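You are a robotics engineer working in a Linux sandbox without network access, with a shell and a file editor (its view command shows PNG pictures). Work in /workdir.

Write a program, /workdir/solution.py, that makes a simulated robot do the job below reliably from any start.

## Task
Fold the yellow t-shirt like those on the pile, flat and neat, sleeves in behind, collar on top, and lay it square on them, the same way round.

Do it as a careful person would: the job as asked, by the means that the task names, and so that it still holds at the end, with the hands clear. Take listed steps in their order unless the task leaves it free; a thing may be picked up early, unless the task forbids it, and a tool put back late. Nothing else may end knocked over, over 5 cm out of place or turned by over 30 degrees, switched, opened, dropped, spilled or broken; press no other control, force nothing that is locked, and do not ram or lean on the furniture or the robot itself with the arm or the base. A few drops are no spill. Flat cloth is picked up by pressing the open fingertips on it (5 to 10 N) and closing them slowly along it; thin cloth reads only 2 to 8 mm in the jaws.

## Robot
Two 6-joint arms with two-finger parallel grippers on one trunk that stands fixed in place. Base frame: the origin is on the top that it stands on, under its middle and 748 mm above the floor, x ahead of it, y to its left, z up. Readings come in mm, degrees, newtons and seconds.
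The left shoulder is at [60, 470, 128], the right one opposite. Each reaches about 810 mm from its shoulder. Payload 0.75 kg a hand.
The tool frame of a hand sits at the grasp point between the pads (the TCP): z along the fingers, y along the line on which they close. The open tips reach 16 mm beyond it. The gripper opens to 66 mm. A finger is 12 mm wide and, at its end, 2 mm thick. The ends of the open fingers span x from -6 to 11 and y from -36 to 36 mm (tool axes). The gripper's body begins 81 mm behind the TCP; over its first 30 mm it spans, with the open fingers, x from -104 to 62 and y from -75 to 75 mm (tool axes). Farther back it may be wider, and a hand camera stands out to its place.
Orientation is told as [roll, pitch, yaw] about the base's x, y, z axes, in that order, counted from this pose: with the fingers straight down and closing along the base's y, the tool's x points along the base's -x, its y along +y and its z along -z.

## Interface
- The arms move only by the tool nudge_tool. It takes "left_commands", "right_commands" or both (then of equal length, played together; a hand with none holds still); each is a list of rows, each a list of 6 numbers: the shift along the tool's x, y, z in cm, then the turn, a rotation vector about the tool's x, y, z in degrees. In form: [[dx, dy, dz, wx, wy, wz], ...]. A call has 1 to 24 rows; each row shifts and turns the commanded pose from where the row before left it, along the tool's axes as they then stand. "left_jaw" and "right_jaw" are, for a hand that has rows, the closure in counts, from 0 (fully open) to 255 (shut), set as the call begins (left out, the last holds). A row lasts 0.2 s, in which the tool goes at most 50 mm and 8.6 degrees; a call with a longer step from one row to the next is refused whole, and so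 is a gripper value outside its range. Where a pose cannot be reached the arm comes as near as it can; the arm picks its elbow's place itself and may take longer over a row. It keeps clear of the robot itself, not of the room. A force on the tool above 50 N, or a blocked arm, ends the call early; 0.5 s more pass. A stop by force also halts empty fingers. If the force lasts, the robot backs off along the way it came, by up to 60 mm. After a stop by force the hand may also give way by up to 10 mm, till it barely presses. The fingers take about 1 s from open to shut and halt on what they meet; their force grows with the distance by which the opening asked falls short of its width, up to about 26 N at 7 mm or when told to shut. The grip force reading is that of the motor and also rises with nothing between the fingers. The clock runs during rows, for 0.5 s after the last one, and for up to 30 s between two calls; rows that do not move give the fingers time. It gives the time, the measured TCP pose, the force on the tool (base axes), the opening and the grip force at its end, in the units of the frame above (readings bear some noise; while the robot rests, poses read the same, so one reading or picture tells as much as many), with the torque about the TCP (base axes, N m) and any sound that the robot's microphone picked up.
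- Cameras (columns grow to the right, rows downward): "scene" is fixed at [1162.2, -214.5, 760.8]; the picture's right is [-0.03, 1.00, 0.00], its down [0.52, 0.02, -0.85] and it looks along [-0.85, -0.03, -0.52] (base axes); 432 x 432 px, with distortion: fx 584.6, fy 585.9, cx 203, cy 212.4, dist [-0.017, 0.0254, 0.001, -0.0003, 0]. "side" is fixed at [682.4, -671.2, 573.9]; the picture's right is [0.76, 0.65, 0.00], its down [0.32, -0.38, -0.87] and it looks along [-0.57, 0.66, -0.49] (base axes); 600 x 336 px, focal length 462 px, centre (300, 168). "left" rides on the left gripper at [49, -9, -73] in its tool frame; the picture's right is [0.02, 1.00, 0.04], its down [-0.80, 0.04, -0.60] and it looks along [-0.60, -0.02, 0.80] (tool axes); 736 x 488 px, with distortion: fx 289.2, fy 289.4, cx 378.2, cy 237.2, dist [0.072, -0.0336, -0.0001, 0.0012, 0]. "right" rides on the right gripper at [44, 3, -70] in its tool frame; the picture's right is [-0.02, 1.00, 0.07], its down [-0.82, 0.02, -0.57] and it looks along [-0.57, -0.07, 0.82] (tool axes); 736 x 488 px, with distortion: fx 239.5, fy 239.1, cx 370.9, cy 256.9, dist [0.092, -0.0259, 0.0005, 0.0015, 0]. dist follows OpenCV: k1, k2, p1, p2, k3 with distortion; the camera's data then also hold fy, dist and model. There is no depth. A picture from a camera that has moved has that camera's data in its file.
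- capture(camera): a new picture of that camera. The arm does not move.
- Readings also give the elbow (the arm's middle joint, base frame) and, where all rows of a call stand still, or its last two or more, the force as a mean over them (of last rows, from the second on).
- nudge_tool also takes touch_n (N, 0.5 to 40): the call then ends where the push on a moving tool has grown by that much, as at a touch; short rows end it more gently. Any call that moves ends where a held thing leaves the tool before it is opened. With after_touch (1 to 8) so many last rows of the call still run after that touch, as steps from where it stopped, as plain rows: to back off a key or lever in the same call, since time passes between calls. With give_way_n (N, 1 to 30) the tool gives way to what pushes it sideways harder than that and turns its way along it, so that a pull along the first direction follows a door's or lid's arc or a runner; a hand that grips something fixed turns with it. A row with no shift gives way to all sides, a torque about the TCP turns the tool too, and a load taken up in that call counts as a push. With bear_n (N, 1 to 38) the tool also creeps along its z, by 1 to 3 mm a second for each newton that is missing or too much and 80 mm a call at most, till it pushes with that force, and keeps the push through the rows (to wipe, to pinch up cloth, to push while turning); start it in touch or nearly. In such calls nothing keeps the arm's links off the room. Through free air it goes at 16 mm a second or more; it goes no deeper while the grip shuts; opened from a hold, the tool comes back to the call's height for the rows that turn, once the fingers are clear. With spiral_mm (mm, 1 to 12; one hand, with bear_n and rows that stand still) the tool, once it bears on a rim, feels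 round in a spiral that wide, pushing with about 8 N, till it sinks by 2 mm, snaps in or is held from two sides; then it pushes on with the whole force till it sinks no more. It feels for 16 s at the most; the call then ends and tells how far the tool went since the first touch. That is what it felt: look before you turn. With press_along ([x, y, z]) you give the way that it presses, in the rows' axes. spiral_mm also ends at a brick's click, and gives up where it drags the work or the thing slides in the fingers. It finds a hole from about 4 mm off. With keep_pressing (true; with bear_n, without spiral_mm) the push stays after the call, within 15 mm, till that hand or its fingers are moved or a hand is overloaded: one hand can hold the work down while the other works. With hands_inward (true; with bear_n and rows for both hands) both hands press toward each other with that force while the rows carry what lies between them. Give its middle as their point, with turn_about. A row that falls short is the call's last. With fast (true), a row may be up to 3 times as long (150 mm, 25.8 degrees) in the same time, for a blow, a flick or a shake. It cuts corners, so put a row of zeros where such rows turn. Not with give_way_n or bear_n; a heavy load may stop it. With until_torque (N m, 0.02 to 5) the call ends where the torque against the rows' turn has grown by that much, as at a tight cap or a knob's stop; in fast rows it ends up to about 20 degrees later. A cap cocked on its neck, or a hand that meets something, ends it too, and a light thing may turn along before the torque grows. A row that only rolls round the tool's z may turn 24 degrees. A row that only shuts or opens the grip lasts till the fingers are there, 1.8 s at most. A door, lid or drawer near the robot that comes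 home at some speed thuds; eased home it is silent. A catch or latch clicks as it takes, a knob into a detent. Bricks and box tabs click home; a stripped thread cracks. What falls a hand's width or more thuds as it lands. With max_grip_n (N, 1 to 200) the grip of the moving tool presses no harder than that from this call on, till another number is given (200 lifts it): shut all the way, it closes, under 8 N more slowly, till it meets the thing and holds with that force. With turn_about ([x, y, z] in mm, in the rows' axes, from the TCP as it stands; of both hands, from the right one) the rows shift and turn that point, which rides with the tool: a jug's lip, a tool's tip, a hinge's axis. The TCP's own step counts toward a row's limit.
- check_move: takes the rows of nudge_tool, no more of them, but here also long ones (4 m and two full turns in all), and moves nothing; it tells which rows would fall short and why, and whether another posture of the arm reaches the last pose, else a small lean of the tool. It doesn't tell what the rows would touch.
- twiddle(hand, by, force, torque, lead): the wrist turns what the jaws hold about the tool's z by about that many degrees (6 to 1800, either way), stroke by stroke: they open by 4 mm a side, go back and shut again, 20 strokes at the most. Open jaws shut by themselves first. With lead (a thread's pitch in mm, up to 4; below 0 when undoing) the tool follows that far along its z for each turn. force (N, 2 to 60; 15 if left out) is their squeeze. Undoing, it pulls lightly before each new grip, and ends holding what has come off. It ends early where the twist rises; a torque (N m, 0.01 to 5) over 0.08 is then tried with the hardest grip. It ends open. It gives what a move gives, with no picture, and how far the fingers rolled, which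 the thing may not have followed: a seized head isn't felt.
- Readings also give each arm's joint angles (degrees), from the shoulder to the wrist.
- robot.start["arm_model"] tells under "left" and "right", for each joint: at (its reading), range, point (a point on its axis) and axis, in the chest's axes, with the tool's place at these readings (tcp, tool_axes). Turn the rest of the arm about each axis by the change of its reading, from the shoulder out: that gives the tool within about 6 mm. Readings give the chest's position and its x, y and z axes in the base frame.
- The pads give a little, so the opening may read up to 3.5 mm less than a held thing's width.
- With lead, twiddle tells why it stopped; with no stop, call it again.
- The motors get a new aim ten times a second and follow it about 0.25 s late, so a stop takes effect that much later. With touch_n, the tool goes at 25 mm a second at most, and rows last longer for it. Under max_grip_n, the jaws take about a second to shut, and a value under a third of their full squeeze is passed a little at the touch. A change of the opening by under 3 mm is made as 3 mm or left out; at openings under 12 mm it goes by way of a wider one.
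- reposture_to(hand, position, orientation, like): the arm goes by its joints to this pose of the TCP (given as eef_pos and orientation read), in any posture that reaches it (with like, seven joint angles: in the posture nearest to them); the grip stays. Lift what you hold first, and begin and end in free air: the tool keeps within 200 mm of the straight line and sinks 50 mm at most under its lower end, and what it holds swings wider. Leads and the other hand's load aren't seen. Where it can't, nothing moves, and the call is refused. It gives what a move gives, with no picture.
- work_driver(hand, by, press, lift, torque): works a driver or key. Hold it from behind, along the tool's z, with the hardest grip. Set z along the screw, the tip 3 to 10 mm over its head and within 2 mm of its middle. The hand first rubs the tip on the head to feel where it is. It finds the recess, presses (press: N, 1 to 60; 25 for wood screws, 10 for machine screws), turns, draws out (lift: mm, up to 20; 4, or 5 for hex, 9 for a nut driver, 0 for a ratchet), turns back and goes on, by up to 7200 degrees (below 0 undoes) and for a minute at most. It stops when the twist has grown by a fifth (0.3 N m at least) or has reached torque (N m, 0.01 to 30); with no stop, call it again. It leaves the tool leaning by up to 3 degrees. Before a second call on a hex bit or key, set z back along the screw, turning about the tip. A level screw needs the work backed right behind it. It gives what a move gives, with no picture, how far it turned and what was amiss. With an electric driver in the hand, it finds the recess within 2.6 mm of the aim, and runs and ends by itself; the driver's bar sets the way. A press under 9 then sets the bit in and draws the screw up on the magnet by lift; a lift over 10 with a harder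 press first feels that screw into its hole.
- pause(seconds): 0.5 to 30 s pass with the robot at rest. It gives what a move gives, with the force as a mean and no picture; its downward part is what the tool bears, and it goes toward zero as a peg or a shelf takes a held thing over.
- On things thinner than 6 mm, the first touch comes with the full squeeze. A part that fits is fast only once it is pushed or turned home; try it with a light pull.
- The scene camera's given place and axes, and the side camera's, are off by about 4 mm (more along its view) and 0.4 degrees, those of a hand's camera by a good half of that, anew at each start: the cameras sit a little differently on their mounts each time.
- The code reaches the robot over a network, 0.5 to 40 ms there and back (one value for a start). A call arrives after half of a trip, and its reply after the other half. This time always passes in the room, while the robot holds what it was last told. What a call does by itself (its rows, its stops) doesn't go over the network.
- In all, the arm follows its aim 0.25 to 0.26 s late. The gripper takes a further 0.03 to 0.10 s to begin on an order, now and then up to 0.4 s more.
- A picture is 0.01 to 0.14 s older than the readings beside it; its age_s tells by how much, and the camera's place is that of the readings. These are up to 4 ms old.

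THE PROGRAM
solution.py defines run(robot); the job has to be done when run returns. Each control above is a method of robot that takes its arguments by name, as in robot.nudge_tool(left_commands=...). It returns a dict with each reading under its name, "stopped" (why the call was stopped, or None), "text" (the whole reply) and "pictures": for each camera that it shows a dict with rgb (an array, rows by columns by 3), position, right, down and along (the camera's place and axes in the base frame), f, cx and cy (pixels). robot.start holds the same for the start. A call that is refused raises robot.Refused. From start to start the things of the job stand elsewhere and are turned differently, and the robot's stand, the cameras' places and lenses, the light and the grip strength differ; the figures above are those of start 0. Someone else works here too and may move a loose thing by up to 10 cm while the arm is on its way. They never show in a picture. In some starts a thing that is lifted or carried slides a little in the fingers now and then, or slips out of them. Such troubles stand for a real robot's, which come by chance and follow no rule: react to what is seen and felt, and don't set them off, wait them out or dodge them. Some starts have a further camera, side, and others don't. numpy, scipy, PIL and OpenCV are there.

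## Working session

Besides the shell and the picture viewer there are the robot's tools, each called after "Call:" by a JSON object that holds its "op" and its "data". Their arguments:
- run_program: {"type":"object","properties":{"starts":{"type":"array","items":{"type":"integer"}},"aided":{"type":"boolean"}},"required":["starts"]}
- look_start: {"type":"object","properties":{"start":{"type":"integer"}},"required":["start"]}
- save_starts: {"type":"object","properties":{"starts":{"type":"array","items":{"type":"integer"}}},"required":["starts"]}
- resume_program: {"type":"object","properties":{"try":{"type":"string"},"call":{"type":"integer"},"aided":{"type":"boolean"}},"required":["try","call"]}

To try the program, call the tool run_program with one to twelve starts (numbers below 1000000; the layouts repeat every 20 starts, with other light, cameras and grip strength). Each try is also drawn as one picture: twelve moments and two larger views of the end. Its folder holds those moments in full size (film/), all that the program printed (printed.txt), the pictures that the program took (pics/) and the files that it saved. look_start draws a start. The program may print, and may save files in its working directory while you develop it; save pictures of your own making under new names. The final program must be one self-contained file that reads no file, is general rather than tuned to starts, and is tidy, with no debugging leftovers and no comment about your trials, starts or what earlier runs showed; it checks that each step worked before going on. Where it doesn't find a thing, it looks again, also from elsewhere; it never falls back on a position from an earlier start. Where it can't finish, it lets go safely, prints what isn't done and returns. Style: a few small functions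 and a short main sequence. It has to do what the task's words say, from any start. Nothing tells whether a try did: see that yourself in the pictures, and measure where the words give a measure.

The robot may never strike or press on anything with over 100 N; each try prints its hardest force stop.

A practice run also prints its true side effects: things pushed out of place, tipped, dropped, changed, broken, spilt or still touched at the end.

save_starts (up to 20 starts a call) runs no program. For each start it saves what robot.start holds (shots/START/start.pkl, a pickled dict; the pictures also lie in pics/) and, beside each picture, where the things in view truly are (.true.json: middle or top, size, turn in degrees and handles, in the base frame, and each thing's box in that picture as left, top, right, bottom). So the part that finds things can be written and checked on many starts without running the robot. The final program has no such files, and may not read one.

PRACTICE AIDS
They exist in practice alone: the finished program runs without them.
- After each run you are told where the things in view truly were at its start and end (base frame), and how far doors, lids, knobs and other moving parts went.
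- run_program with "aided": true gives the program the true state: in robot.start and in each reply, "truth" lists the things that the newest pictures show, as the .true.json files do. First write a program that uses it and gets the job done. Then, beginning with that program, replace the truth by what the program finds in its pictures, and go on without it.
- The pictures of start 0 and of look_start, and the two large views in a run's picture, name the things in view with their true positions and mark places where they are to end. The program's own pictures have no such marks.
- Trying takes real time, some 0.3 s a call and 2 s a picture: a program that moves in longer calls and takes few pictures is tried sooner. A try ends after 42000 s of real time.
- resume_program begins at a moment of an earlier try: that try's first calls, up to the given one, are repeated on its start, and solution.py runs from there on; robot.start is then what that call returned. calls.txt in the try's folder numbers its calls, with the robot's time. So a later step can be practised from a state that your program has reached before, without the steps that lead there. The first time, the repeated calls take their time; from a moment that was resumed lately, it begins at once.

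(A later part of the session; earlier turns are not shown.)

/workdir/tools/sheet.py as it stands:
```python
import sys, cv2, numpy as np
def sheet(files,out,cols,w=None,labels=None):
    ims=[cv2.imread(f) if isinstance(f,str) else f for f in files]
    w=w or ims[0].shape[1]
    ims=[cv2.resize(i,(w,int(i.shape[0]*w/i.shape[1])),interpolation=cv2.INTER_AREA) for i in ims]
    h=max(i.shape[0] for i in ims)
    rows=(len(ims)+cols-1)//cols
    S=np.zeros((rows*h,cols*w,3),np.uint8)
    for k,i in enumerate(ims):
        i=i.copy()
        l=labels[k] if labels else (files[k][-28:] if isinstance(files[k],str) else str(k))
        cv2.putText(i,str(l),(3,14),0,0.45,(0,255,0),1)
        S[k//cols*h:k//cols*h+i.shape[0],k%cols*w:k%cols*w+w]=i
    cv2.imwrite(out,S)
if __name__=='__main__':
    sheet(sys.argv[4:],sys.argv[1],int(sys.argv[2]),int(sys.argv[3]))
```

Call:
{"op": "run_program", "data": {"starts": [1000,1001,1002,1003,1004,1005,1006,1007,1008,1009,1010,1011]}}

```text
start 1000: the program ran to its end; ended at 272 s after 111 calls; force stops 0; side effects: none; picture: runs/034_start1000/film.png
truly, at the start (base frame, mm): yellow t-shirt middle [254.0, -188.0, -5.0], its own corners (two of the hem, then the upper outer ends) [[56.0, -33.0, -7.0], [45.0, -334.0, -6.0], [375.0, -382.0, -7.0], [368.0, 31.0, -6.0]], the middle of its top edge [427.0, -204.0, -4.0], 99% lying open; folded yellow t-shirt middle [339.0, 184.0, 42.0], turned 88.0 degrees; folded yellow t-shirt middle [338.0, 179.0, 22.0], turned 89.0 degrees; folded yellow t-shirt middle [343.0, 185.0, 1.0], turned 86.0 degrees
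truly, at the end (base frame, mm): yellow t-shirt middle [337.0, 183.0, 64.0], its own corners (two of the hem, then the upper outer ends) [[258.0, 170.0, 59.0], [270.0, 212.0, 61.0], [282.0, 152.0, 74.0], [296.0, 213.0, 70.0]], the middle of its top edge [241.0, 180.0, 53.0], 27% lying open; folded yellow t-shirt middle [339.0, 184.0, 42.0], turned 88.0 degrees; folded yellow t-shirt middle [338.0, 179.0, 22.0], turned 89.0 degrees; folded yellow t-shirt middle [343.0, 185.0, 1.0], turned 86.0 degrees

start 1001: the program ran to its end; ended at 286 s after 113 calls; force stops 0; side effects: none; picture: runs/034_start1001/film.png
truly, at the start (base frame, mm): yellow t-shirt middle [353.0, -143.0, -6.0], its own corners (two of the hem, then the upper outer ends) [[99.0, -159.0, -7.0], [292.0, -390.0, -6.0], [578.0, -255.0, -5.0], [282.0, 98.0, -5.0]], the middle of its top edge [491.0, -27.0, -7.0], 100% lying open; folded yellow t-shirt middle [168.0, 196.0, 42.0], turned 132.0 degrees; folded yellow t-shirt middle [171.0, 190.0, 22.0], turned 133.0 degrees; folded yellow t-shirt middle [170.0, 200.0, 1.0], turned 131.0 degrees
truly, at the end (base frame, mm): yellow t-shirt middle [170.0, 206.0, 64.0], its own corners (two of the hem, then the upper outer ends) [[128.0, 116.0, 58.0], [80.0, 208.0, 61.0], [156.0, 142.0, 71.0], [130.0, 212.0, 65.0]], the middle of its top edge [102.0, 126.0, 54.0], 30% lying open; folded yellow t-shirt middle [168.0, 196.0, 42.0], turned 132.0 degrees; folded yellow t-shirt middle [171.0, 190.0, 22.0], turned 133.0 degrees; folded yellow t-shirt middle [170.0, 200.0, 1.0], turned 131.0 degrees

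start 1002: the program ran to its end; ended at 295 s after 120 calls; force stops 0; side effects: none; picture: runs/034_start1002/film.png
truly, at the start (base frame, mm): yellow t-shirt middle [296.0, -193.0, -6.0], its own corners (two of the hem, then the upper outer ends) [[84.0, -54.0, -8.0], [106.0, -355.0, -7.0], [421.0, -405.0, -8.0], [403.0, 23.0, -8.0]], the middle of its top edge [429.0, -216.0, -8.0], 96% lying open; folded yellow t-shirt middle [211.0, 198.0, 41.0], turned 96.0 degrees; folded yellow t-shirt middle [211.0, 192.0, 20.0], turned 97.0 degrees; folded yellow t-shirt middle [215.0, 200.0, 0.0], turned 95.0 degrees
truly, at the end (base frame, mm): yellow t-shirt middle [211.0, 195.0, 63.0], its own corners (two of the hem, then the upper outer ends) [[147.0, 91.0, 35.0], [120.0, 220.0, 62.0], [167.0, 165.0, 62.0], [157.0, 184.0, 56.0]], the middle of its top edge [113.0, 191.0, 53.0], 30% lying open; folded yellow t-shirt middle [211.0, 198.0, 41.0], turned 96.0 degrees; folded yellow t-shirt middle [211.0, 192.0, 20.0], turned 97.0 degrees; folded yellow t-shirt middle [215.0, 200.0, 0.0], turned 95.0 degrees

start 1003: the program ran to its end; ended at 296 s after 117 calls; force stops 0; side effects: none; picture: runs/034_start1003/film.png
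truly, at the start (base frame, mm): yellow t-shirt middle [398.0, -200.0, -2.0], its own corners (two of the hem, then the upper outer ends) [[205.0, -37.0, -3.0], [185.0, -337.0, -3.0], [486.0, -435.0, -2.0], [508.0, 21.0, 7.0]], the middle of its top edge [575.0, -209.0, -3.0], 100% lying open; folded yellow t-shirt middle [408.0, 197.0, 46.0], turned 96.0 degrees; folded yellow t-shirt middle [408.0, 188.0, 26.0], turned 97.0 degrees; folded yellow t-shirt middle [412.0, 195.0, 5.0], turned 95.0 degrees; price stand middle [94.0, 330.0, 51.0], turned 21.0 degrees
truly, at the end (base frame, mm): yellow t-shirt middle [412.0, 202.0, 68.0], its own corners (two of the hem, then the upper outer ends) [[334.0, 134.0, 58.0], [331.0, 242.0, 61.0], [353.0, 183.0, 62.0], [373.0, 183.0, 62.0]], the middle of its top edge [316.0, 183.0, 58.0], 29% lying open; folded yellow t-shirt middle [408.0, 197.0, 46.0], turned 96.0 degrees; folded yellow t-shirt middle [408.0, 188.0, 26.0], turned 97.0 degrees; price stand middle [94.0, 330.0, 51.0], turned 21.0 degrees; folded yellow t-shirt middle [412.0, 195.0, 5.0], turned 95.0 degrees

start 1004: the program ran to its end; ended at 292 s after 118 calls; force stops 0; side effects: none; picture: runs/034_start1004/film.png
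truly, at the start (base frame, mm): yellow t-shirt middle [292.0, -186.0, -2.0], its own corners (two of the hem, then the upper outer ends) [[78.0, -48.0, -3.0], [96.0, -348.0, -2.0], [407.0, -410.0, -1.0], [379.0, 50.0, -1.0]], the middle of its top edge [472.0, -175.0, -3.0], 100% lying open; folded yellow t-shirt middle [223.0, 193.0, 46.0], turned 81.0 degrees; folded yellow t-shirt middle [223.0, 188.0, 26.0], turned 82.0 degrees; folded yellow t-shirt middle [230.0, 194.0, 6.0], turned 79.0 degrees
truly, at the end (base frame, mm): yellow t-shirt middle [227.0, 183.0, 70.0], its own corners (two of the hem, then the upper outer ends) [[143.0, 181.0, 64.0], [154.0, 228.0, 66.0], [171.0, 159.0, 81.0], [184.0, 209.0, 68.0]], the middle of its top edge [133.0, 187.0, 82.0], 28% lying open; folded yellow t-shirt middle [223.0, 193.0, 46.0], turned 81.0 degrees; folded yellow t-shirt middle [223.0, 188.0, 26.0], turned 82.0 degrees; folded yellow t-shirt middle [230.0, 194.0, 6.0], turned 79.0 degrees

start 1005: the program ran to its end; ended at 269 s after 108 calls; force stops 0; side effects: none; picture: runs/034_start1005/film.png
truly, at the start (base frame, mm): yellow t-shirt middle [420.0, -193.0, -3.0], its own corners (two of the hem, then the upper outer ends) [[228.0, -34.0, -4.0], [209.0, -333.0, -4.0], [435.0, -291.0, 16.0], [540.0, 23.0, -4.0]], the middle of its top edge [599.0, -213.0, -4.0], 98% lying open; folded yellow t-shirt middle [498.0, 201.0, 45.0], turned 91.0 degrees; folded yellow t-shirt middle [497.0, 193.0, 24.0], turned 92.0 degrees; folded yellow t-shirt middle [502.0, 200.0, 4.0], turned 89.0 degrees; price stand middle [112.0, 328.0, 50.0], turned 26.0 degrees
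truly, at the end (base frame, mm): yellow t-shirt middle [505.0, 202.0, 68.0], its own corners (two of the hem, then the upper outer ends) [[412.0, 158.0, 64.0], [420.0, 236.0, 66.0], [453.0, 165.0, 73.0], [470.0, 241.0, 68.0]], the middle of its top edge [409.0, 185.0, 65.0], 28% lying open; price stand middle [112.0, 328.0, 50.0], turned 26.0 degrees; folded yellow t-shirt middle [498.0, 201.0, 45.0], turned 91.0 degrees; folded yellow t-shirt middle [497.0, 193.0, 24.0], turned 92.0 degrees; folded yellow t-shirt middle [502.0, 200.0, 4.0], turned 89.0 degrees

start 1006: the program ran to its end; ended at 289 s after 117 calls; force stops 0; side effects: none; picture: runs/034_start1006/film.png
truly, at the start (base frame, mm): yellow t-shirt middle [303.0, -195.0, -1.0], its own corners (two of the hem, then the upper outer ends) [[90.0, -56.0, -1.0], [106.0, -356.0, -1.0], [416.0, -420.0, 0.0], [391.0, 40.0, 0.0]], the middle of its top edge [483.0, -185.0, -1.0], 100% lying open; folded yellow t-shirt middle [245.0, 168.0, 48.0], turned 73.0 degrees; folded yellow t-shirt middle [246.0, 164.0, 27.0], turned 74.0 degrees; folded yellow t-shirt middle [253.0, 168.0, 7.0], turned 71.0 degrees
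truly, at the end (base frame, mm): yellow t-shirt middle [252.0, 163.0, 71.0], its own corners (two of the hem, then the upper outer ends) [[155.0, 128.0, 68.0], [189.0, 235.0, 68.0], [192.0, 149.0, 70.0], [237.0, 192.0, 63.0]], the middle of its top edge [152.0, 185.0, 60.0], 30% lying open; folded yellow t-shirt middle [245.0, 168.0, 48.0], turned 73.0 degrees; folded yellow t-shirt middle [246.0, 164.0, 27.0], turned 74.0 degrees; folded yellow t-shirt middle [253.0, 168.0, 7.0], turned 71.0 degrees

start 1007: the simulator could not run this start; take another

start 1008: the program ran to its end; ended at 297 s after 120 calls; force stops 0; side effects: none; picture: runs/034_start1008/film.png
truly, at the start (base frame, mm): yellow t-shirt middle [348.0, -135.0, -5.0], its own corners (two of the hem, then the upper outer ends) [[98.0, -148.0, -6.0], [291.0, -372.0, -6.0], [576.0, -232.0, -6.0], [280.0, -76.0, 6.0]], the middle of its top edge [480.0, -8.0, -6.0], 94% lying open; folded yellow t-shirt middle [154.0, 187.0, 43.0], turned 118.0 degrees; folded yellow t-shirt middle [156.0, 183.0, 22.0], turned 119.0 degrees; folded yellow t-shirt middle [159.0, 192.0, 2.0], turned 117.0 degrees
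truly, at the end (base frame, mm): yellow t-shirt middle [151.0, 201.0, 66.0], its own corners (two of the hem, then the upper outer ends) [[92.0, 143.0, 58.0], [70.0, 194.0, 69.0], [116.0, 156.0, 74.0], [99.0, 205.0, 73.0]], the middle of its top edge [65.0, 166.0, 56.0], 27% lying open; folded yellow t-shirt middle [154.0, 187.0, 43.0], turned 118.0 degrees; folded yellow t-shirt middle [156.0, 183.0, 22.0], turned 119.0 degrees; folded yellow t-shirt middle [159.0, 192.0, 2.0], turned 117.0 degrees

start 1009: the program ran to its end; ended at 289 s after 118 calls; force stops 0; side effects: none; picture: runs/034_start1009/film.png
truly, at the start (base frame, mm): yellow t-shirt middle [267.0, -215.0, -6.0], its own corners (two of the hem, then the upper outer ends) [[81.0, -43.0, -6.0], [47.0, -342.0, -5.0], [342.0, -456.0, -5.0], [394.0, 2.0, -5.0]], the middle of its top edge [447.0, -236.0, -6.0], 100% lying open; folded yellow t-shirt middle [347.0, 152.0, 43.0], turned 84.0 degrees; folded yellow t-shirt middle [345.0, 146.0, 22.0], turned 86.0 degrees; folded yellow t-shirt middle [351.0, 153.0, 2.0], turned 83.0 degrees
truly, at the end (base frame, mm): yellow t-shirt middle [349.0, 150.0, 66.0], its own corners (two of the hem, then the upper outer ends) [[256.0, 87.0, 58.0], [282.0, 168.0, 72.0], [289.0, 150.0, 63.0], [318.0, 174.0, 65.0]], the middle of its top edge [256.0, 144.0, 56.0], 26% lying open; folded yellow t-shirt middle [347.0, 152.0, 43.0], turned 84.0 degrees; folded yellow t-shirt middle [345.0, 146.0, 22.0], turned 86.0 degrees; folded yellow t-shirt middle [351.0, 153.0, 2.0], turned 83.0 degrees

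start 1010: the program ran to its end; ended at 297 s after 119 calls; force stops 0; side effects: none; picture: runs/034_start1010/film.png
truly, at the start (base frame, mm): yellow t-shirt middle [246.0, -187.0, -5.0], its own corners (two of the hem, then the upper outer ends) [[123.0, -175.0, 16.0], [41.0, -335.0, -5.0], [348.0, -411.0, -7.0], [339.0, 48.0, -6.0]], the middle of its top edge [424.0, -180.0, -7.0], 97% lying open; folded yellow t-shirt middle [263.0, 188.0, 42.0], turned 58.0 degrees; folded yellow t-shirt middle [265.0, 183.0, 22.0], turned 59.0 degrees; folded yellow t-shirt middle [273.0, 183.0, 1.0], turned 56.0 degrees
truly, at the end (base frame, mm): yellow t-shirt middle [265.0, 191.0, 65.0], its own corners (two of the hem, then the upper outer ends) [[192.0, 183.0, 62.0], [225.0, 261.0, 58.0], [212.0, 220.0, 60.0], [236.0, 231.0, 58.0]], the middle of its top edge [181.0, 247.0, 53.0], 29% lying open; folded yellow t-shirt middle [262.0, 189.0, 42.0], turned 58.0 degrees; folded yellow t-shirt middle [265.0, 183.0, 22.0], turned 59.0 degrees; folded yellow t-shirt middle [273.0, 183.0, 1.0], turned 56.0 degrees

start 1011: the program ran to its end; ended at 281 s after 110 calls; force stops 0; side effects: none; picture: runs/034_start1011/film.png
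truly, at the start (base frame, mm): yellow t-shirt middle [269.0, -163.0, 1.0], its own corners (two of the hem, then the upper outer ends) [[57.0, -32.0, 0.0], [79.0, -332.0, 0.0], [334.0, -273.0, 31.0], [358.0, 67.0, 0.0]], the middle of its top edge [449.0, -158.0, 0.0], 97% lying open; folded yellow t-shirt middle [298.0, 231.0, 49.0], turned 82.0 degrees; folded yellow t-shirt middle [298.0, 226.0, 28.0], turned 83.0 degrees; folded yellow t-shirt middle [305.0, 232.0, 8.0], turned 80.0 degrees
truly, at the end (base frame, mm): yellow t-shirt middle [301.0, 230.0, 71.0], its own corners (two of the hem, then the upper outer ends) [[220.0, 223.0, 74.0], [233.0, 287.0, 64.0], [238.0, 224.0, 78.0], [253.0, 260.0, 66.0]], the middle of its top edge [203.0, 241.0, 63.0], 28% lying open; folded yellow t-shirt middle [298.0, 231.0, 49.0], turned 82.0 degrees; folded yellow t-shirt middle [298.0, 226.0, 28.0], turned 83.0 degrees; folded yellow t-shirt middle [305.0, 232.0, 8.0], turned 80.0 degrees
```

```bash
cd /workdir && python3 tools/final.py 034
```

```text
1000 size 178 x 201 edges vs box: collar +6 fold -3 left +4 right -6 widths [170. 174. 155.] fill 0.88 
1001 size 195 x 206 edges vs box: collar -1 fold +8 left +2 right +13 widths [129.  183.  157.5] fill 0.80 
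1002 size 196 x 208 edges vs box: collar +9 fold +0 left +18 right -2 widths [175.5 185.  169. ] fill 0.81 
1003 size 198 x 204 edges vs box: collar +1 fold +4 left +5 right +12 widths [189.5 181.  160.5] fill 0.83 
1004 size 183 x 201 edges vs box: collar +1 fold +1 left +13 right -10 widths [163.5 169.  164.5] fill 0.82 
1005 size 176 x 209 edges vs box: collar -1 fold +11 left +5 right -8 widths [172. 170. 156.] fill 0.86 
1006 size 194 x 211 edges vs box: collar +5 fold +7 left +14 right +0 widths [173.5 183.5 168. ] fill 0.84 
1008 size 193 x 202 edges vs box: collar -2 fold +6 left -8 right +22 widths [189.5 182.5 165. ] fill 0.85 
1009 size 186 x 206 edges vs box: collar +3 fold +4 left +12 right -6 widths [178.  177.5 157.5] fill 0.84 
1010 size 181 x 199 edges vs box: collar +3 fold -3 left +1 right +0 widths [174.  170.  145.5] fill 0.84 
1011 size 189 x 209 edges vs box: collar +10 fold +0 left +8 right +1 widths [173.5 176.  131. ] fill 0.80 
```

View /workdir/view/b.png

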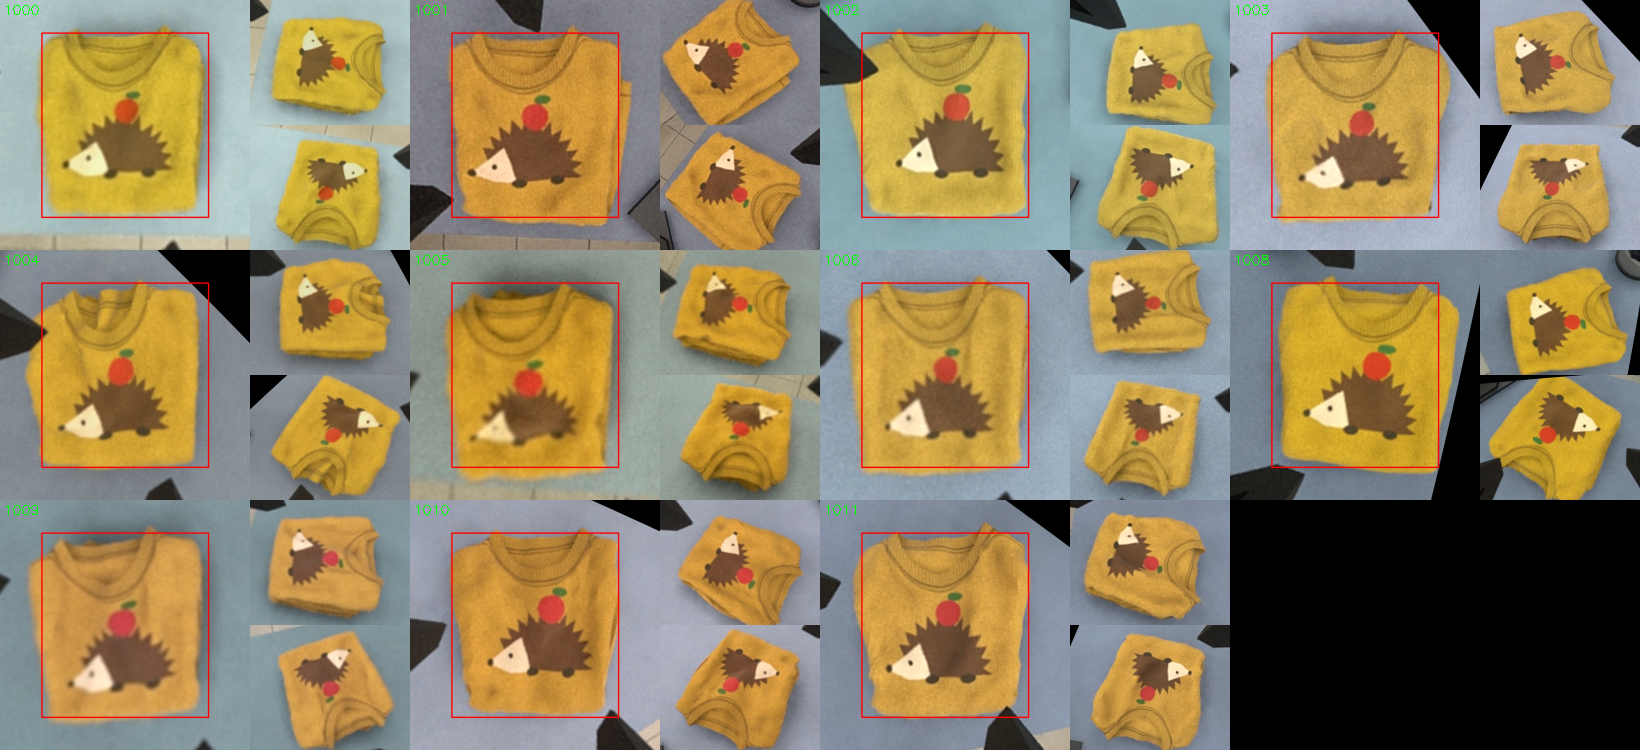

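View /workdir/runs/034_start1002/film.png

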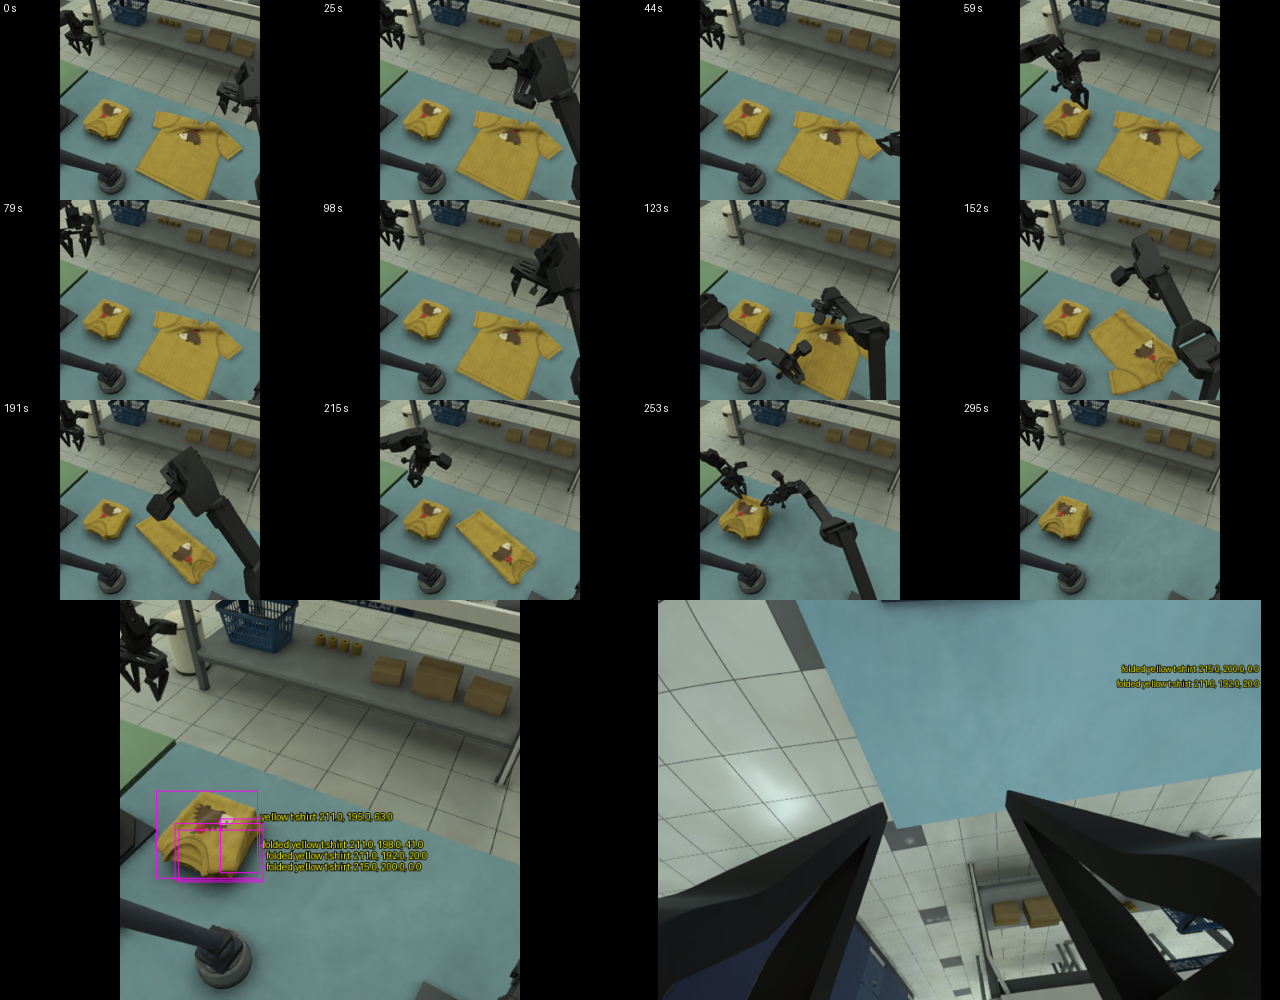

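Call:
{"op": "run_program", "data": {"starts": [1012,1013,1014,1015,1016,1017,1018,1019,1022,1028,1021,1024]}}

```text
start 1012: the program ran to its end; ended at 264 s after 109 calls; force stops 0; side effects: none; picture: runs/035_start1012/film.png
truly, at the start (base frame, mm): yellow t-shirt middle [408.0, -163.0, -6.0], its own corners (two of the hem, then the upper outer ends) [[188.0, -36.0, -8.0], [222.0, -335.0, -7.0], [525.0, -357.0, -3.0], [484.0, 76.0, -7.0]], the middle of its top edge [587.0, -145.0, -8.0], 100% lying open; folded yellow t-shirt middle [376.0, 230.0, 41.0], turned 102.0 degrees; folded yellow t-shirt middle [376.0, 222.0, 21.0], turned 103.0 degrees; folded yellow t-shirt middle [380.0, 229.0, 1.0], turned 101.0 degrees
truly, at the end (base frame, mm): yellow t-shirt middle [390.0, 231.0, 69.0], its own corners (two of the hem, then the upper outer ends) [[315.0, 157.0, 58.0], [325.0, 253.0, 59.0], [356.0, 220.0, 63.0], [368.0, 235.0, 57.0]], the middle of its top edge [290.0, 203.0, 53.0], 29% lying open; folded yellow t-shirt middle [376.0, 230.0, 41.0], turned 102.0 degrees; folded yellow t-shirt middle [376.0, 222.0, 21.0], turned 103.0 degrees; folded yellow t-shirt middle [380.0, 229.0, 1.0], turned 101.0 degrees

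start 1013: the program ran to its end; ended at 296 s after 120 calls; force stops 0; side effects: none; picture: runs/035_start1013/film.png
truly, at the start (base frame, mm): yellow t-shirt middle [338.0, -126.0, -6.0], its own corners (two of the hem, then the upper outer ends) [[83.0, -143.0, -6.0], [271.0, -233.0, 1.0], [558.0, -250.0, -7.0], [272.0, 111.0, -6.0]], the middle of its top edge [477.0, -20.0, -7.0], 96% lying open; folded yellow t-shirt middle [100.0, 198.0, 42.0], turned 108.0 degrees; folded yellow t-shirt middle [103.0, 195.0, 21.0], turned 109.0 degrees; folded yellow t-shirt middle [106.0, 203.0, 1.0], turned 107.0 degrees
truly, at the end (base frame, mm): yellow t-shirt middle [115.0, 207.0, 65.0], its own corners (two of the hem, then the upper outer ends) [[47.0, 143.0, 58.0], [44.0, 208.0, 60.0], [83.0, 156.0, 70.0], [62.0, 210.0, 65.0]], the middle of its top edge [22.0, 186.0, 54.0], 29% lying open; folded yellow t-shirt middle [100.0, 198.0, 42.0], turned 108.0 degrees; folded yellow t-shirt middle [103.0, 195.0, 21.0], turned 109.0 degrees; folded yellow t-shirt middle [106.0, 203.0, 1.0], turned 107.0 degrees

start 1014: the program ran to its end; ended at 295 s after 115 calls; force stops 0; side effects: none; picture: runs/035_start1014/film.png
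truly, at the start (base frame, mm): yellow t-shirt middle [292.0, -193.0, -1.0], its own corners (two of the hem, then the upper outer ends) [[83.0, -48.0, -1.0], [91.0, -349.0, 0.0], [400.0, -420.0, 0.0], [387.0, 40.0, 0.0]], the middle of its top edge [472.0, -188.0, -1.0], 100% lying open; folded yellow t-shirt middle [355.0, 187.0, 48.0], turned 90.0 degrees; folded yellow t-shirt middle [353.0, 182.0, 27.0], turned 92.0 degrees; folded yellow t-shirt middle [359.0, 189.0, 7.0], turned 89.0 degrees
truly, at the end (base frame, mm): yellow t-shirt middle [350.0, 181.0, 70.0], its own corners (two of the hem, then the upper outer ends) [[261.0, 120.0, 63.0], [273.0, 227.0, 68.0], [303.0, 152.0, 78.0], [307.0, 200.0, 63.0]], the middle of its top edge [261.0, 162.0, 61.0], 29% lying open; folded yellow t-shirt middle [355.0, 187.0, 48.0], turned 90.0 degrees; folded yellow t-shirt middle [353.0, 182.0, 27.0], turned 92.0 degrees; folded yellow t-shirt middle [359.0, 189.0, 7.0], turned 89.0 degrees
Not done: the shirt sticks out over the edge of the pile

start 1015: the program ran to its end; ended at 289 s after 117 calls; force stops 0; side effects: none; picture: runs/035_start1015/film.png
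truly, at the start (base frame, mm): yellow t-shirt middle [334.0, -138.0, -6.0], its own corners (two of the hem, then the upper outer ends) [[92.0, -151.0, -8.0], [278.0, -386.0, -7.0], [356.0, -171.0, 6.0], [285.0, 101.0, -7.0]], the middle of its top edge [487.0, -35.0, -8.0], 92% lying open; folded yellow t-shirt middle [140.0, 198.0, 41.0], turned 131.0 degrees; folded yellow t-shirt middle [145.0, 192.0, 21.0], turned 133.0 degrees; folded yellow t-shirt middle [143.0, 201.0, 1.0], turned 130.0 degrees
truly, at the end (base frame, mm): yellow t-shirt middle [150.0, 214.0, 65.0], its own corners (two of the hem, then the upper outer ends) [[119.0, 126.0, 58.0], [53.0, 204.0, 57.0], [125.0, 167.0, 61.0], [111.0, 200.0, 57.0]], the middle of its top edge [76.0, 143.0, 53.0], 29% lying open; folded yellow t-shirt middle [139.0, 201.0, 41.0], turned 131.0 degrees; folded yellow t-shirt middle [145.0, 192.0, 21.0], turned 133.0 degrees; folded yellow t-shirt middle [143.0, 201.0, 1.0], turned 130.0 degrees

start 1016: the program ran to its end; ended at 266 s after 105 calls; force stops 0; side effects: none; picture: runs/035_start1016/film.png
truly, at the start (base frame, mm): yellow t-shirt middle [295.0, -188.0, -3.0], its own corners (two of the hem, then the upper outer ends) [[77.0, -56.0, -3.0], [104.0, -356.0, -2.0], [416.0, -409.0, -2.0], [375.0, 50.0, -2.0]], the middle of its top edge [474.0, -172.0, -3.0], 100% lying open; folded yellow t-shirt middle [182.0, 197.0, 46.0], turned 120.0 degrees; folded yellow t-shirt middle [185.0, 192.0, 25.0], turned 121.0 degrees; folded yellow t-shirt middle [187.0, 198.0, 5.0], turned 119.0 degrees
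truly, at the end (base frame, mm): yellow t-shirt middle [186.0, 206.0, 69.0], its own corners (two of the hem, then the upper outer ends) [[138.0, 125.0, 65.0], [111.0, 210.0, 65.0], [145.0, 155.0, 68.0], [129.0, 198.0, 63.0]], the middle of its top edge [92.0, 160.0, 58.0], 30% lying open; folded yellow t-shirt middle [182.0, 197.0, 46.0], turned 120.0 degrees; folded yellow t-shirt middle [185.0, 192.0, 25.0], turned 121.0 degrees; folded yellow t-shirt middle [187.0, 198.0, 5.0], turned 119.0 degrees

start 1017: the program ran to its end; ended at 290 s after 117 calls; force stops 0; side effects: none; picture: runs/035_start1017/film.png
truly, at the start (base frame, mm): yellow t-shirt middle [290.0, -190.0, -2.0], its own corners (two of the hem, then the upper outer ends) [[80.0, -48.0, -3.0], [92.0, -349.0, -2.0], [401.0, -416.0, -2.0], [382.0, 44.0, -2.0]], the middle of its top edge [470.0, -183.0, -3.0], 100% lying open; folded yellow t-shirt middle [212.0, 150.0, 46.0], turned 119.0 degrees; folded yellow t-shirt middle [215.0, 146.0, 25.0], turned 120.0 degrees; folded yellow t-shirt middle [217.0, 152.0, 5.0], turned 117.0 degrees
truly, at the end (base frame, mm): yellow t-shirt middle [217.0, 156.0, 69.0], its own corners (two of the hem, then the upper outer ends) [[182.0, 59.0, 62.0], [130.0, 142.0, 62.0], [177.0, 115.0, 68.0], [179.0, 139.0, 61.0]], the middle of its top edge [128.0, 111.0, 58.0], 29% lying open; folded yellow t-shirt middle [212.0, 150.0, 46.0], turned 119.0 degrees; folded yellow t-shirt middle [215.0, 146.0, 25.0], turned 120.0 degrees; folded yellow t-shirt middle [217.0, 152.0, 5.0], turned 117.0 degrees

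start 1018: the program ran to its end; ended at 314 s after 129 calls; force stops 0; side effects: none; picture: runs/035_start1018/film.png
truly, at the start (base frame, mm): yellow t-shirt middle [342.0, -121.0, -7.0], its own corners (two of the hem, then the upper outer ends) [[90.0, -127.0, -8.0], [281.0, -360.0, -8.0], [567.0, -223.0, -8.0], [298.0, -45.0, 7.0]], the middle of its top edge [474.0, 2.0, -8.0], 96% lying open; folded yellow t-shirt middle [162.0, 217.0, 41.0], turned 132.0 degrees; folded yellow t-shirt middle [166.0, 212.0, 21.0], turned 133.0 degrees; folded yellow t-shirt middle [165.0, 221.0, 0.0], turned 131.0 degrees
truly, at the end (base frame, mm): yellow t-shirt middle [165.0, 228.0, 66.0], its own corners (two of the hem, then the upper outer ends) [[156.0, 131.0, 57.0], [105.0, 183.0, 59.0], [157.0, 168.0, 69.0], [118.0, 240.0, 72.0]], the middle of its top edge [81.0, 174.0, 53.0], 27% lying open; folded yellow t-shirt middle [162.0, 217.0, 41.0], turned 132.0 degrees; folded yellow t-shirt middle [166.0, 212.0, 21.0], turned 133.0 degrees; folded yellow t-shirt middle [165.0, 221.0, 0.0], turned 131.0 degrees

start 1019: the program ran to its end; ended at 285 s after 114 calls; force stops 0; side effects: none; picture: runs/035_start1019/film.png
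truly, at the start (base frame, mm): yellow t-shirt middle [439.0, -103.0, 2.0], its own corners (two of the hem, then the upper outer ends) [[241.0, 56.0, 1.0], [232.0, -245.0, 1.0], [520.0, -334.0, 3.0], [552.0, 122.0, 2.0]], the middle of its top edge [617.0, -113.0, 1.0], 100% lying open; folded yellow t-shirt middle [427.0, 272.0, 50.0], turned 81.0 degrees; folded yellow t-shirt middle [425.0, 267.0, 30.0], turned 82.0 degrees; folded yellow t-shirt middle [432.0, 272.0, 9.0], turned 80.0 degrees
truly, at the end (base frame, mm): yellow t-shirt middle [433.0, 269.0, 73.0], its own corners (two of the hem, then the upper outer ends) [[345.0, 227.0, 67.0], [353.0, 321.0, 74.0], [390.0, 244.0, 73.0], [394.0, 312.0, 70.0]], the middle of its top edge [338.0, 281.0, 68.0], 27% lying open; price stand middle [197.0, 441.0, 55.0], turned 92.0 degrees; folded yellow t-shirt middle [427.0, 272.0, 50.0], turned 81.0 degrees; folded yellow t-shirt middle [425.0, 267.0, 30.0], turned 82.0 degrees; folded yellow t-shirt middle [432.0, 272.0, 9.0], turned 80.0 degrees

start 1022: the program ran to its end; ended at 282 s after 113 calls; force stops 0; side effects: none; picture: runs/035_start1022/film.png
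truly, at the start (base frame, mm): yellow t-shirt middle [296.0, -193.0, -6.0], its own corners (two of the hem, then the upper outer ends) [[84.0, -54.0, -8.0], [106.0, -355.0, -7.0], [421.0, -405.0, -8.0], [403.0, 23.0, -8.0]], the middle of its top edge [429.0, -216.0, -8.0], 96% lying open; folded yellow t-shirt middle [211.0, 198.0, 41.0], turned 96.0 degrees; folded yellow t-shirt middle [211.0, 192.0, 20.0], turned 97.0 degrees; folded yellow t-shirt middle [215.0, 200.0, 0.0], turned 94.0 degrees
truly, at the end (base frame, mm): yellow t-shirt middle [214.0, 194.0, 64.0], its own corners (two of the hem, then the upper outer ends) [[156.0, 95.0, 46.0], [118.0, 236.0, 61.0], [168.0, 153.0, 70.0], [170.0, 191.0, 58.0]], the middle of its top edge [118.0, 193.0, 54.0], 31% lying open; folded yellow t-shirt middle [211.0, 198.0, 41.0], turned 96.0 degrees; folded yellow t-shirt middle [211.0, 192.0, 20.0], turned 97.0 degrees; folded yellow t-shirt middle [215.0, 200.0, 0.0], turned 94.0 degrees
Not done: the shirt sticks out over the edge of the pile

start 1028: the program ran to its end; ended at 310 s after 126 calls; force stops 0; side effects: none; picture: runs/035_start1028/film.png
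truly, at the start (base frame, mm): yellow t-shirt middle [348.0, -135.0, -5.0], its own corners (two of the hem, then the upper outer ends) [[98.0, -148.0, -6.0], [291.0, -372.0, -6.0], [576.0, -232.0, -6.0], [280.0, -76.0, 6.0]], the middle of its top edge [480.0, -8.0, -6.0], 94% lying open; folded yellow t-shirt middle [154.0, 187.0, 43.0], turned 118.0 degrees; folded yellow t-shirt middle [156.0, 183.0, 22.0], turned 119.0 degrees; folded yellow t-shirt middle [159.0, 192.0, 2.0], turned 117.0 degrees
truly, at the end (base frame, mm): yellow t-shirt middle [163.0, 192.0, 67.0], its own corners (two of the hem, then the upper outer ends) [[101.0, 128.0, 55.0], [90.0, 170.0, 64.0], [131.0, 130.0, 69.0], [118.0, 211.0, 65.0]], the middle of its top edge [69.0, 154.0, 57.0], 27% lying open; folded yellow t-shirt middle [154.0, 187.0, 43.0], turned 118.0 degrees; folded yellow t-shirt middle [156.0, 183.0, 22.0], turned 119.0 degrees; folded yellow t-shirt middle [159.0, 192.0, 2.0], turned 117.0 degrees

start 1021: the program ran to its end; ended at 291 s after 115 calls; force stops 0; side effects: none; picture: runs/035_start1021/film.png
truly, at the start (base frame, mm): yellow t-shirt middle [352.0, -143.0, -6.0], its own corners (two of the hem, then the upper outer ends) [[99.0, -159.0, -7.0], [292.0, -390.0, -6.0], [578.0, -255.0, -5.0], [282.0, 98.0, -5.0]], the middle of its top edge [491.0, -27.0, -7.0], 100% lying open; folded yellow t-shirt middle [168.0, 196.0, 42.0], turned 132.0 degrees; folded yellow t-shirt middle [171.0, 190.0, 22.0], turned 133.0 degrees; folded yellow t-shirt middle [170.0, 200.0, 1.0], turned 131.0 degrees
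truly, at the end (base frame, mm): yellow t-shirt middle [168.0, 199.0, 65.0], its own corners (two of the hem, then the upper outer ends) [[128.0, 130.0, 58.0], [108.0, 163.0, 59.0], [139.0, 146.0, 65.0], [121.0, 176.0, 67.0]], the middle of its top edge [94.0, 133.0, 54.0], 30% lying open; folded yellow t-shirt middle [168.0, 196.0, 42.0], turned 132.0 degrees; folded yellow t-shirt middle [171.0, 190.0, 22.0], turned 133.0 degrees; folded yellow t-shirt middle [170.0, 200.0, 1.0], turned 131.0 degrees

start 1024: the program ran to its end; ended at 290 s after 120 calls; force stops 0; side effects: none; picture: runs/035_start1024/film.png
truly, at the start (base frame, mm): yellow t-shirt middle [292.0, -186.0, -2.0], its own corners (two of the hem, then the upper outer ends) [[78.0, -48.0, -3.0], [96.0, -348.0, -2.0], [407.0, -410.0, -1.0], [379.0, 50.0, -1.0]], the middle of its top edge [472.0, -175.0, -3.0], 100% lying open; folded yellow t-shirt middle [223.0, 193.0, 46.0], turned 81.0 degrees; folded yellow t-shirt middle [223.0, 188.0, 26.0], turned 82.0 degrees; folded yellow t-shirt middle [230.0, 194.0, 6.0], turned 79.0 degrees
truly, at the end (base frame, mm): yellow t-shirt middle [220.0, 188.0, 69.0], its own corners (two of the hem, then the upper outer ends) [[138.0, 173.0, 66.0], [156.0, 231.0, 66.0], [165.0, 177.0, 75.0], [157.0, 208.0, 70.0]], the middle of its top edge [127.0, 207.0, 58.0], 28% lying open; folded yellow t-shirt middle [223.0, 193.0, 46.0], turned 81.0 degrees; folded yellow t-shirt middle [223.0, 188.0, 26.0], turned 82.0 degrees; folded yellow t-shirt middle [230.0, 194.0, 6.0], turned 79.0 degrees
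```

```bash
cd /workdir && python3 tools/final.py 035
```

```text
1012 size 201 x 214 edges vs box: collar +6 fold +9 left +22 right +0 widths [190.  197.  167.5] fill 0.84 
1013 size 189 x 196 edges vs box: collar -13 fold +10 left +5 right +4 widths [189.  173.5  91. ] fill 0.81 
1014 size 208 x 197 edges vs box: collar +4 fold -5 left +31 right -3 widths [182. 198. 168.] fill 0.83 Not done: the shirt sticks out over the edge of the pile
1015 size 194 x 211 edges vs box: collar +0 fold +13 left +5 right +8 widths [181.5 186.5 161. ] fill 0.83 
1016 size 196 x 213 edges vs box: collar +4 fold +10 left +1 right +15 widths [193. 183. 106.] fill 0.80 
1017 size 206 x 213 edges vs box: collar +2 fold +11 left +19 right +7 widths [202.  189.  154.5] fill 0.80 
1018 size 186 x 214 edges vs box: collar +6 fold +9 left -7 right +13 widths [173.5 172.  113. ] fill 0.81 
1019 size 187 x 209 edges vs box: collar +0 fold +10 left +12 right -4 widths [187.  170.5 155. ] fill 0.82 
1021 size 195 x 207 edges vs box: collar +3 fold +4 left +9 right +6 widths [194.5 178.  165. ] fill 0.84 
1022 size 214 x 213 edges vs box: collar +10 fold +3 left +33 right +1 widths [173.5 194.5 172.5] fill 0.78 Not done: the shirt sticks out over the edge of the pile
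1024 size 182 x 200 edges vs box: collar +4 fold -3 left +9 right -7 widths [173.5 172.5 158. ] fill 0.85 
1028 size 179 x 204 edges vs box: collar -3 fold +8 left -7 right +6 widths [176.5 162.  151.5] fill 0.81 
```

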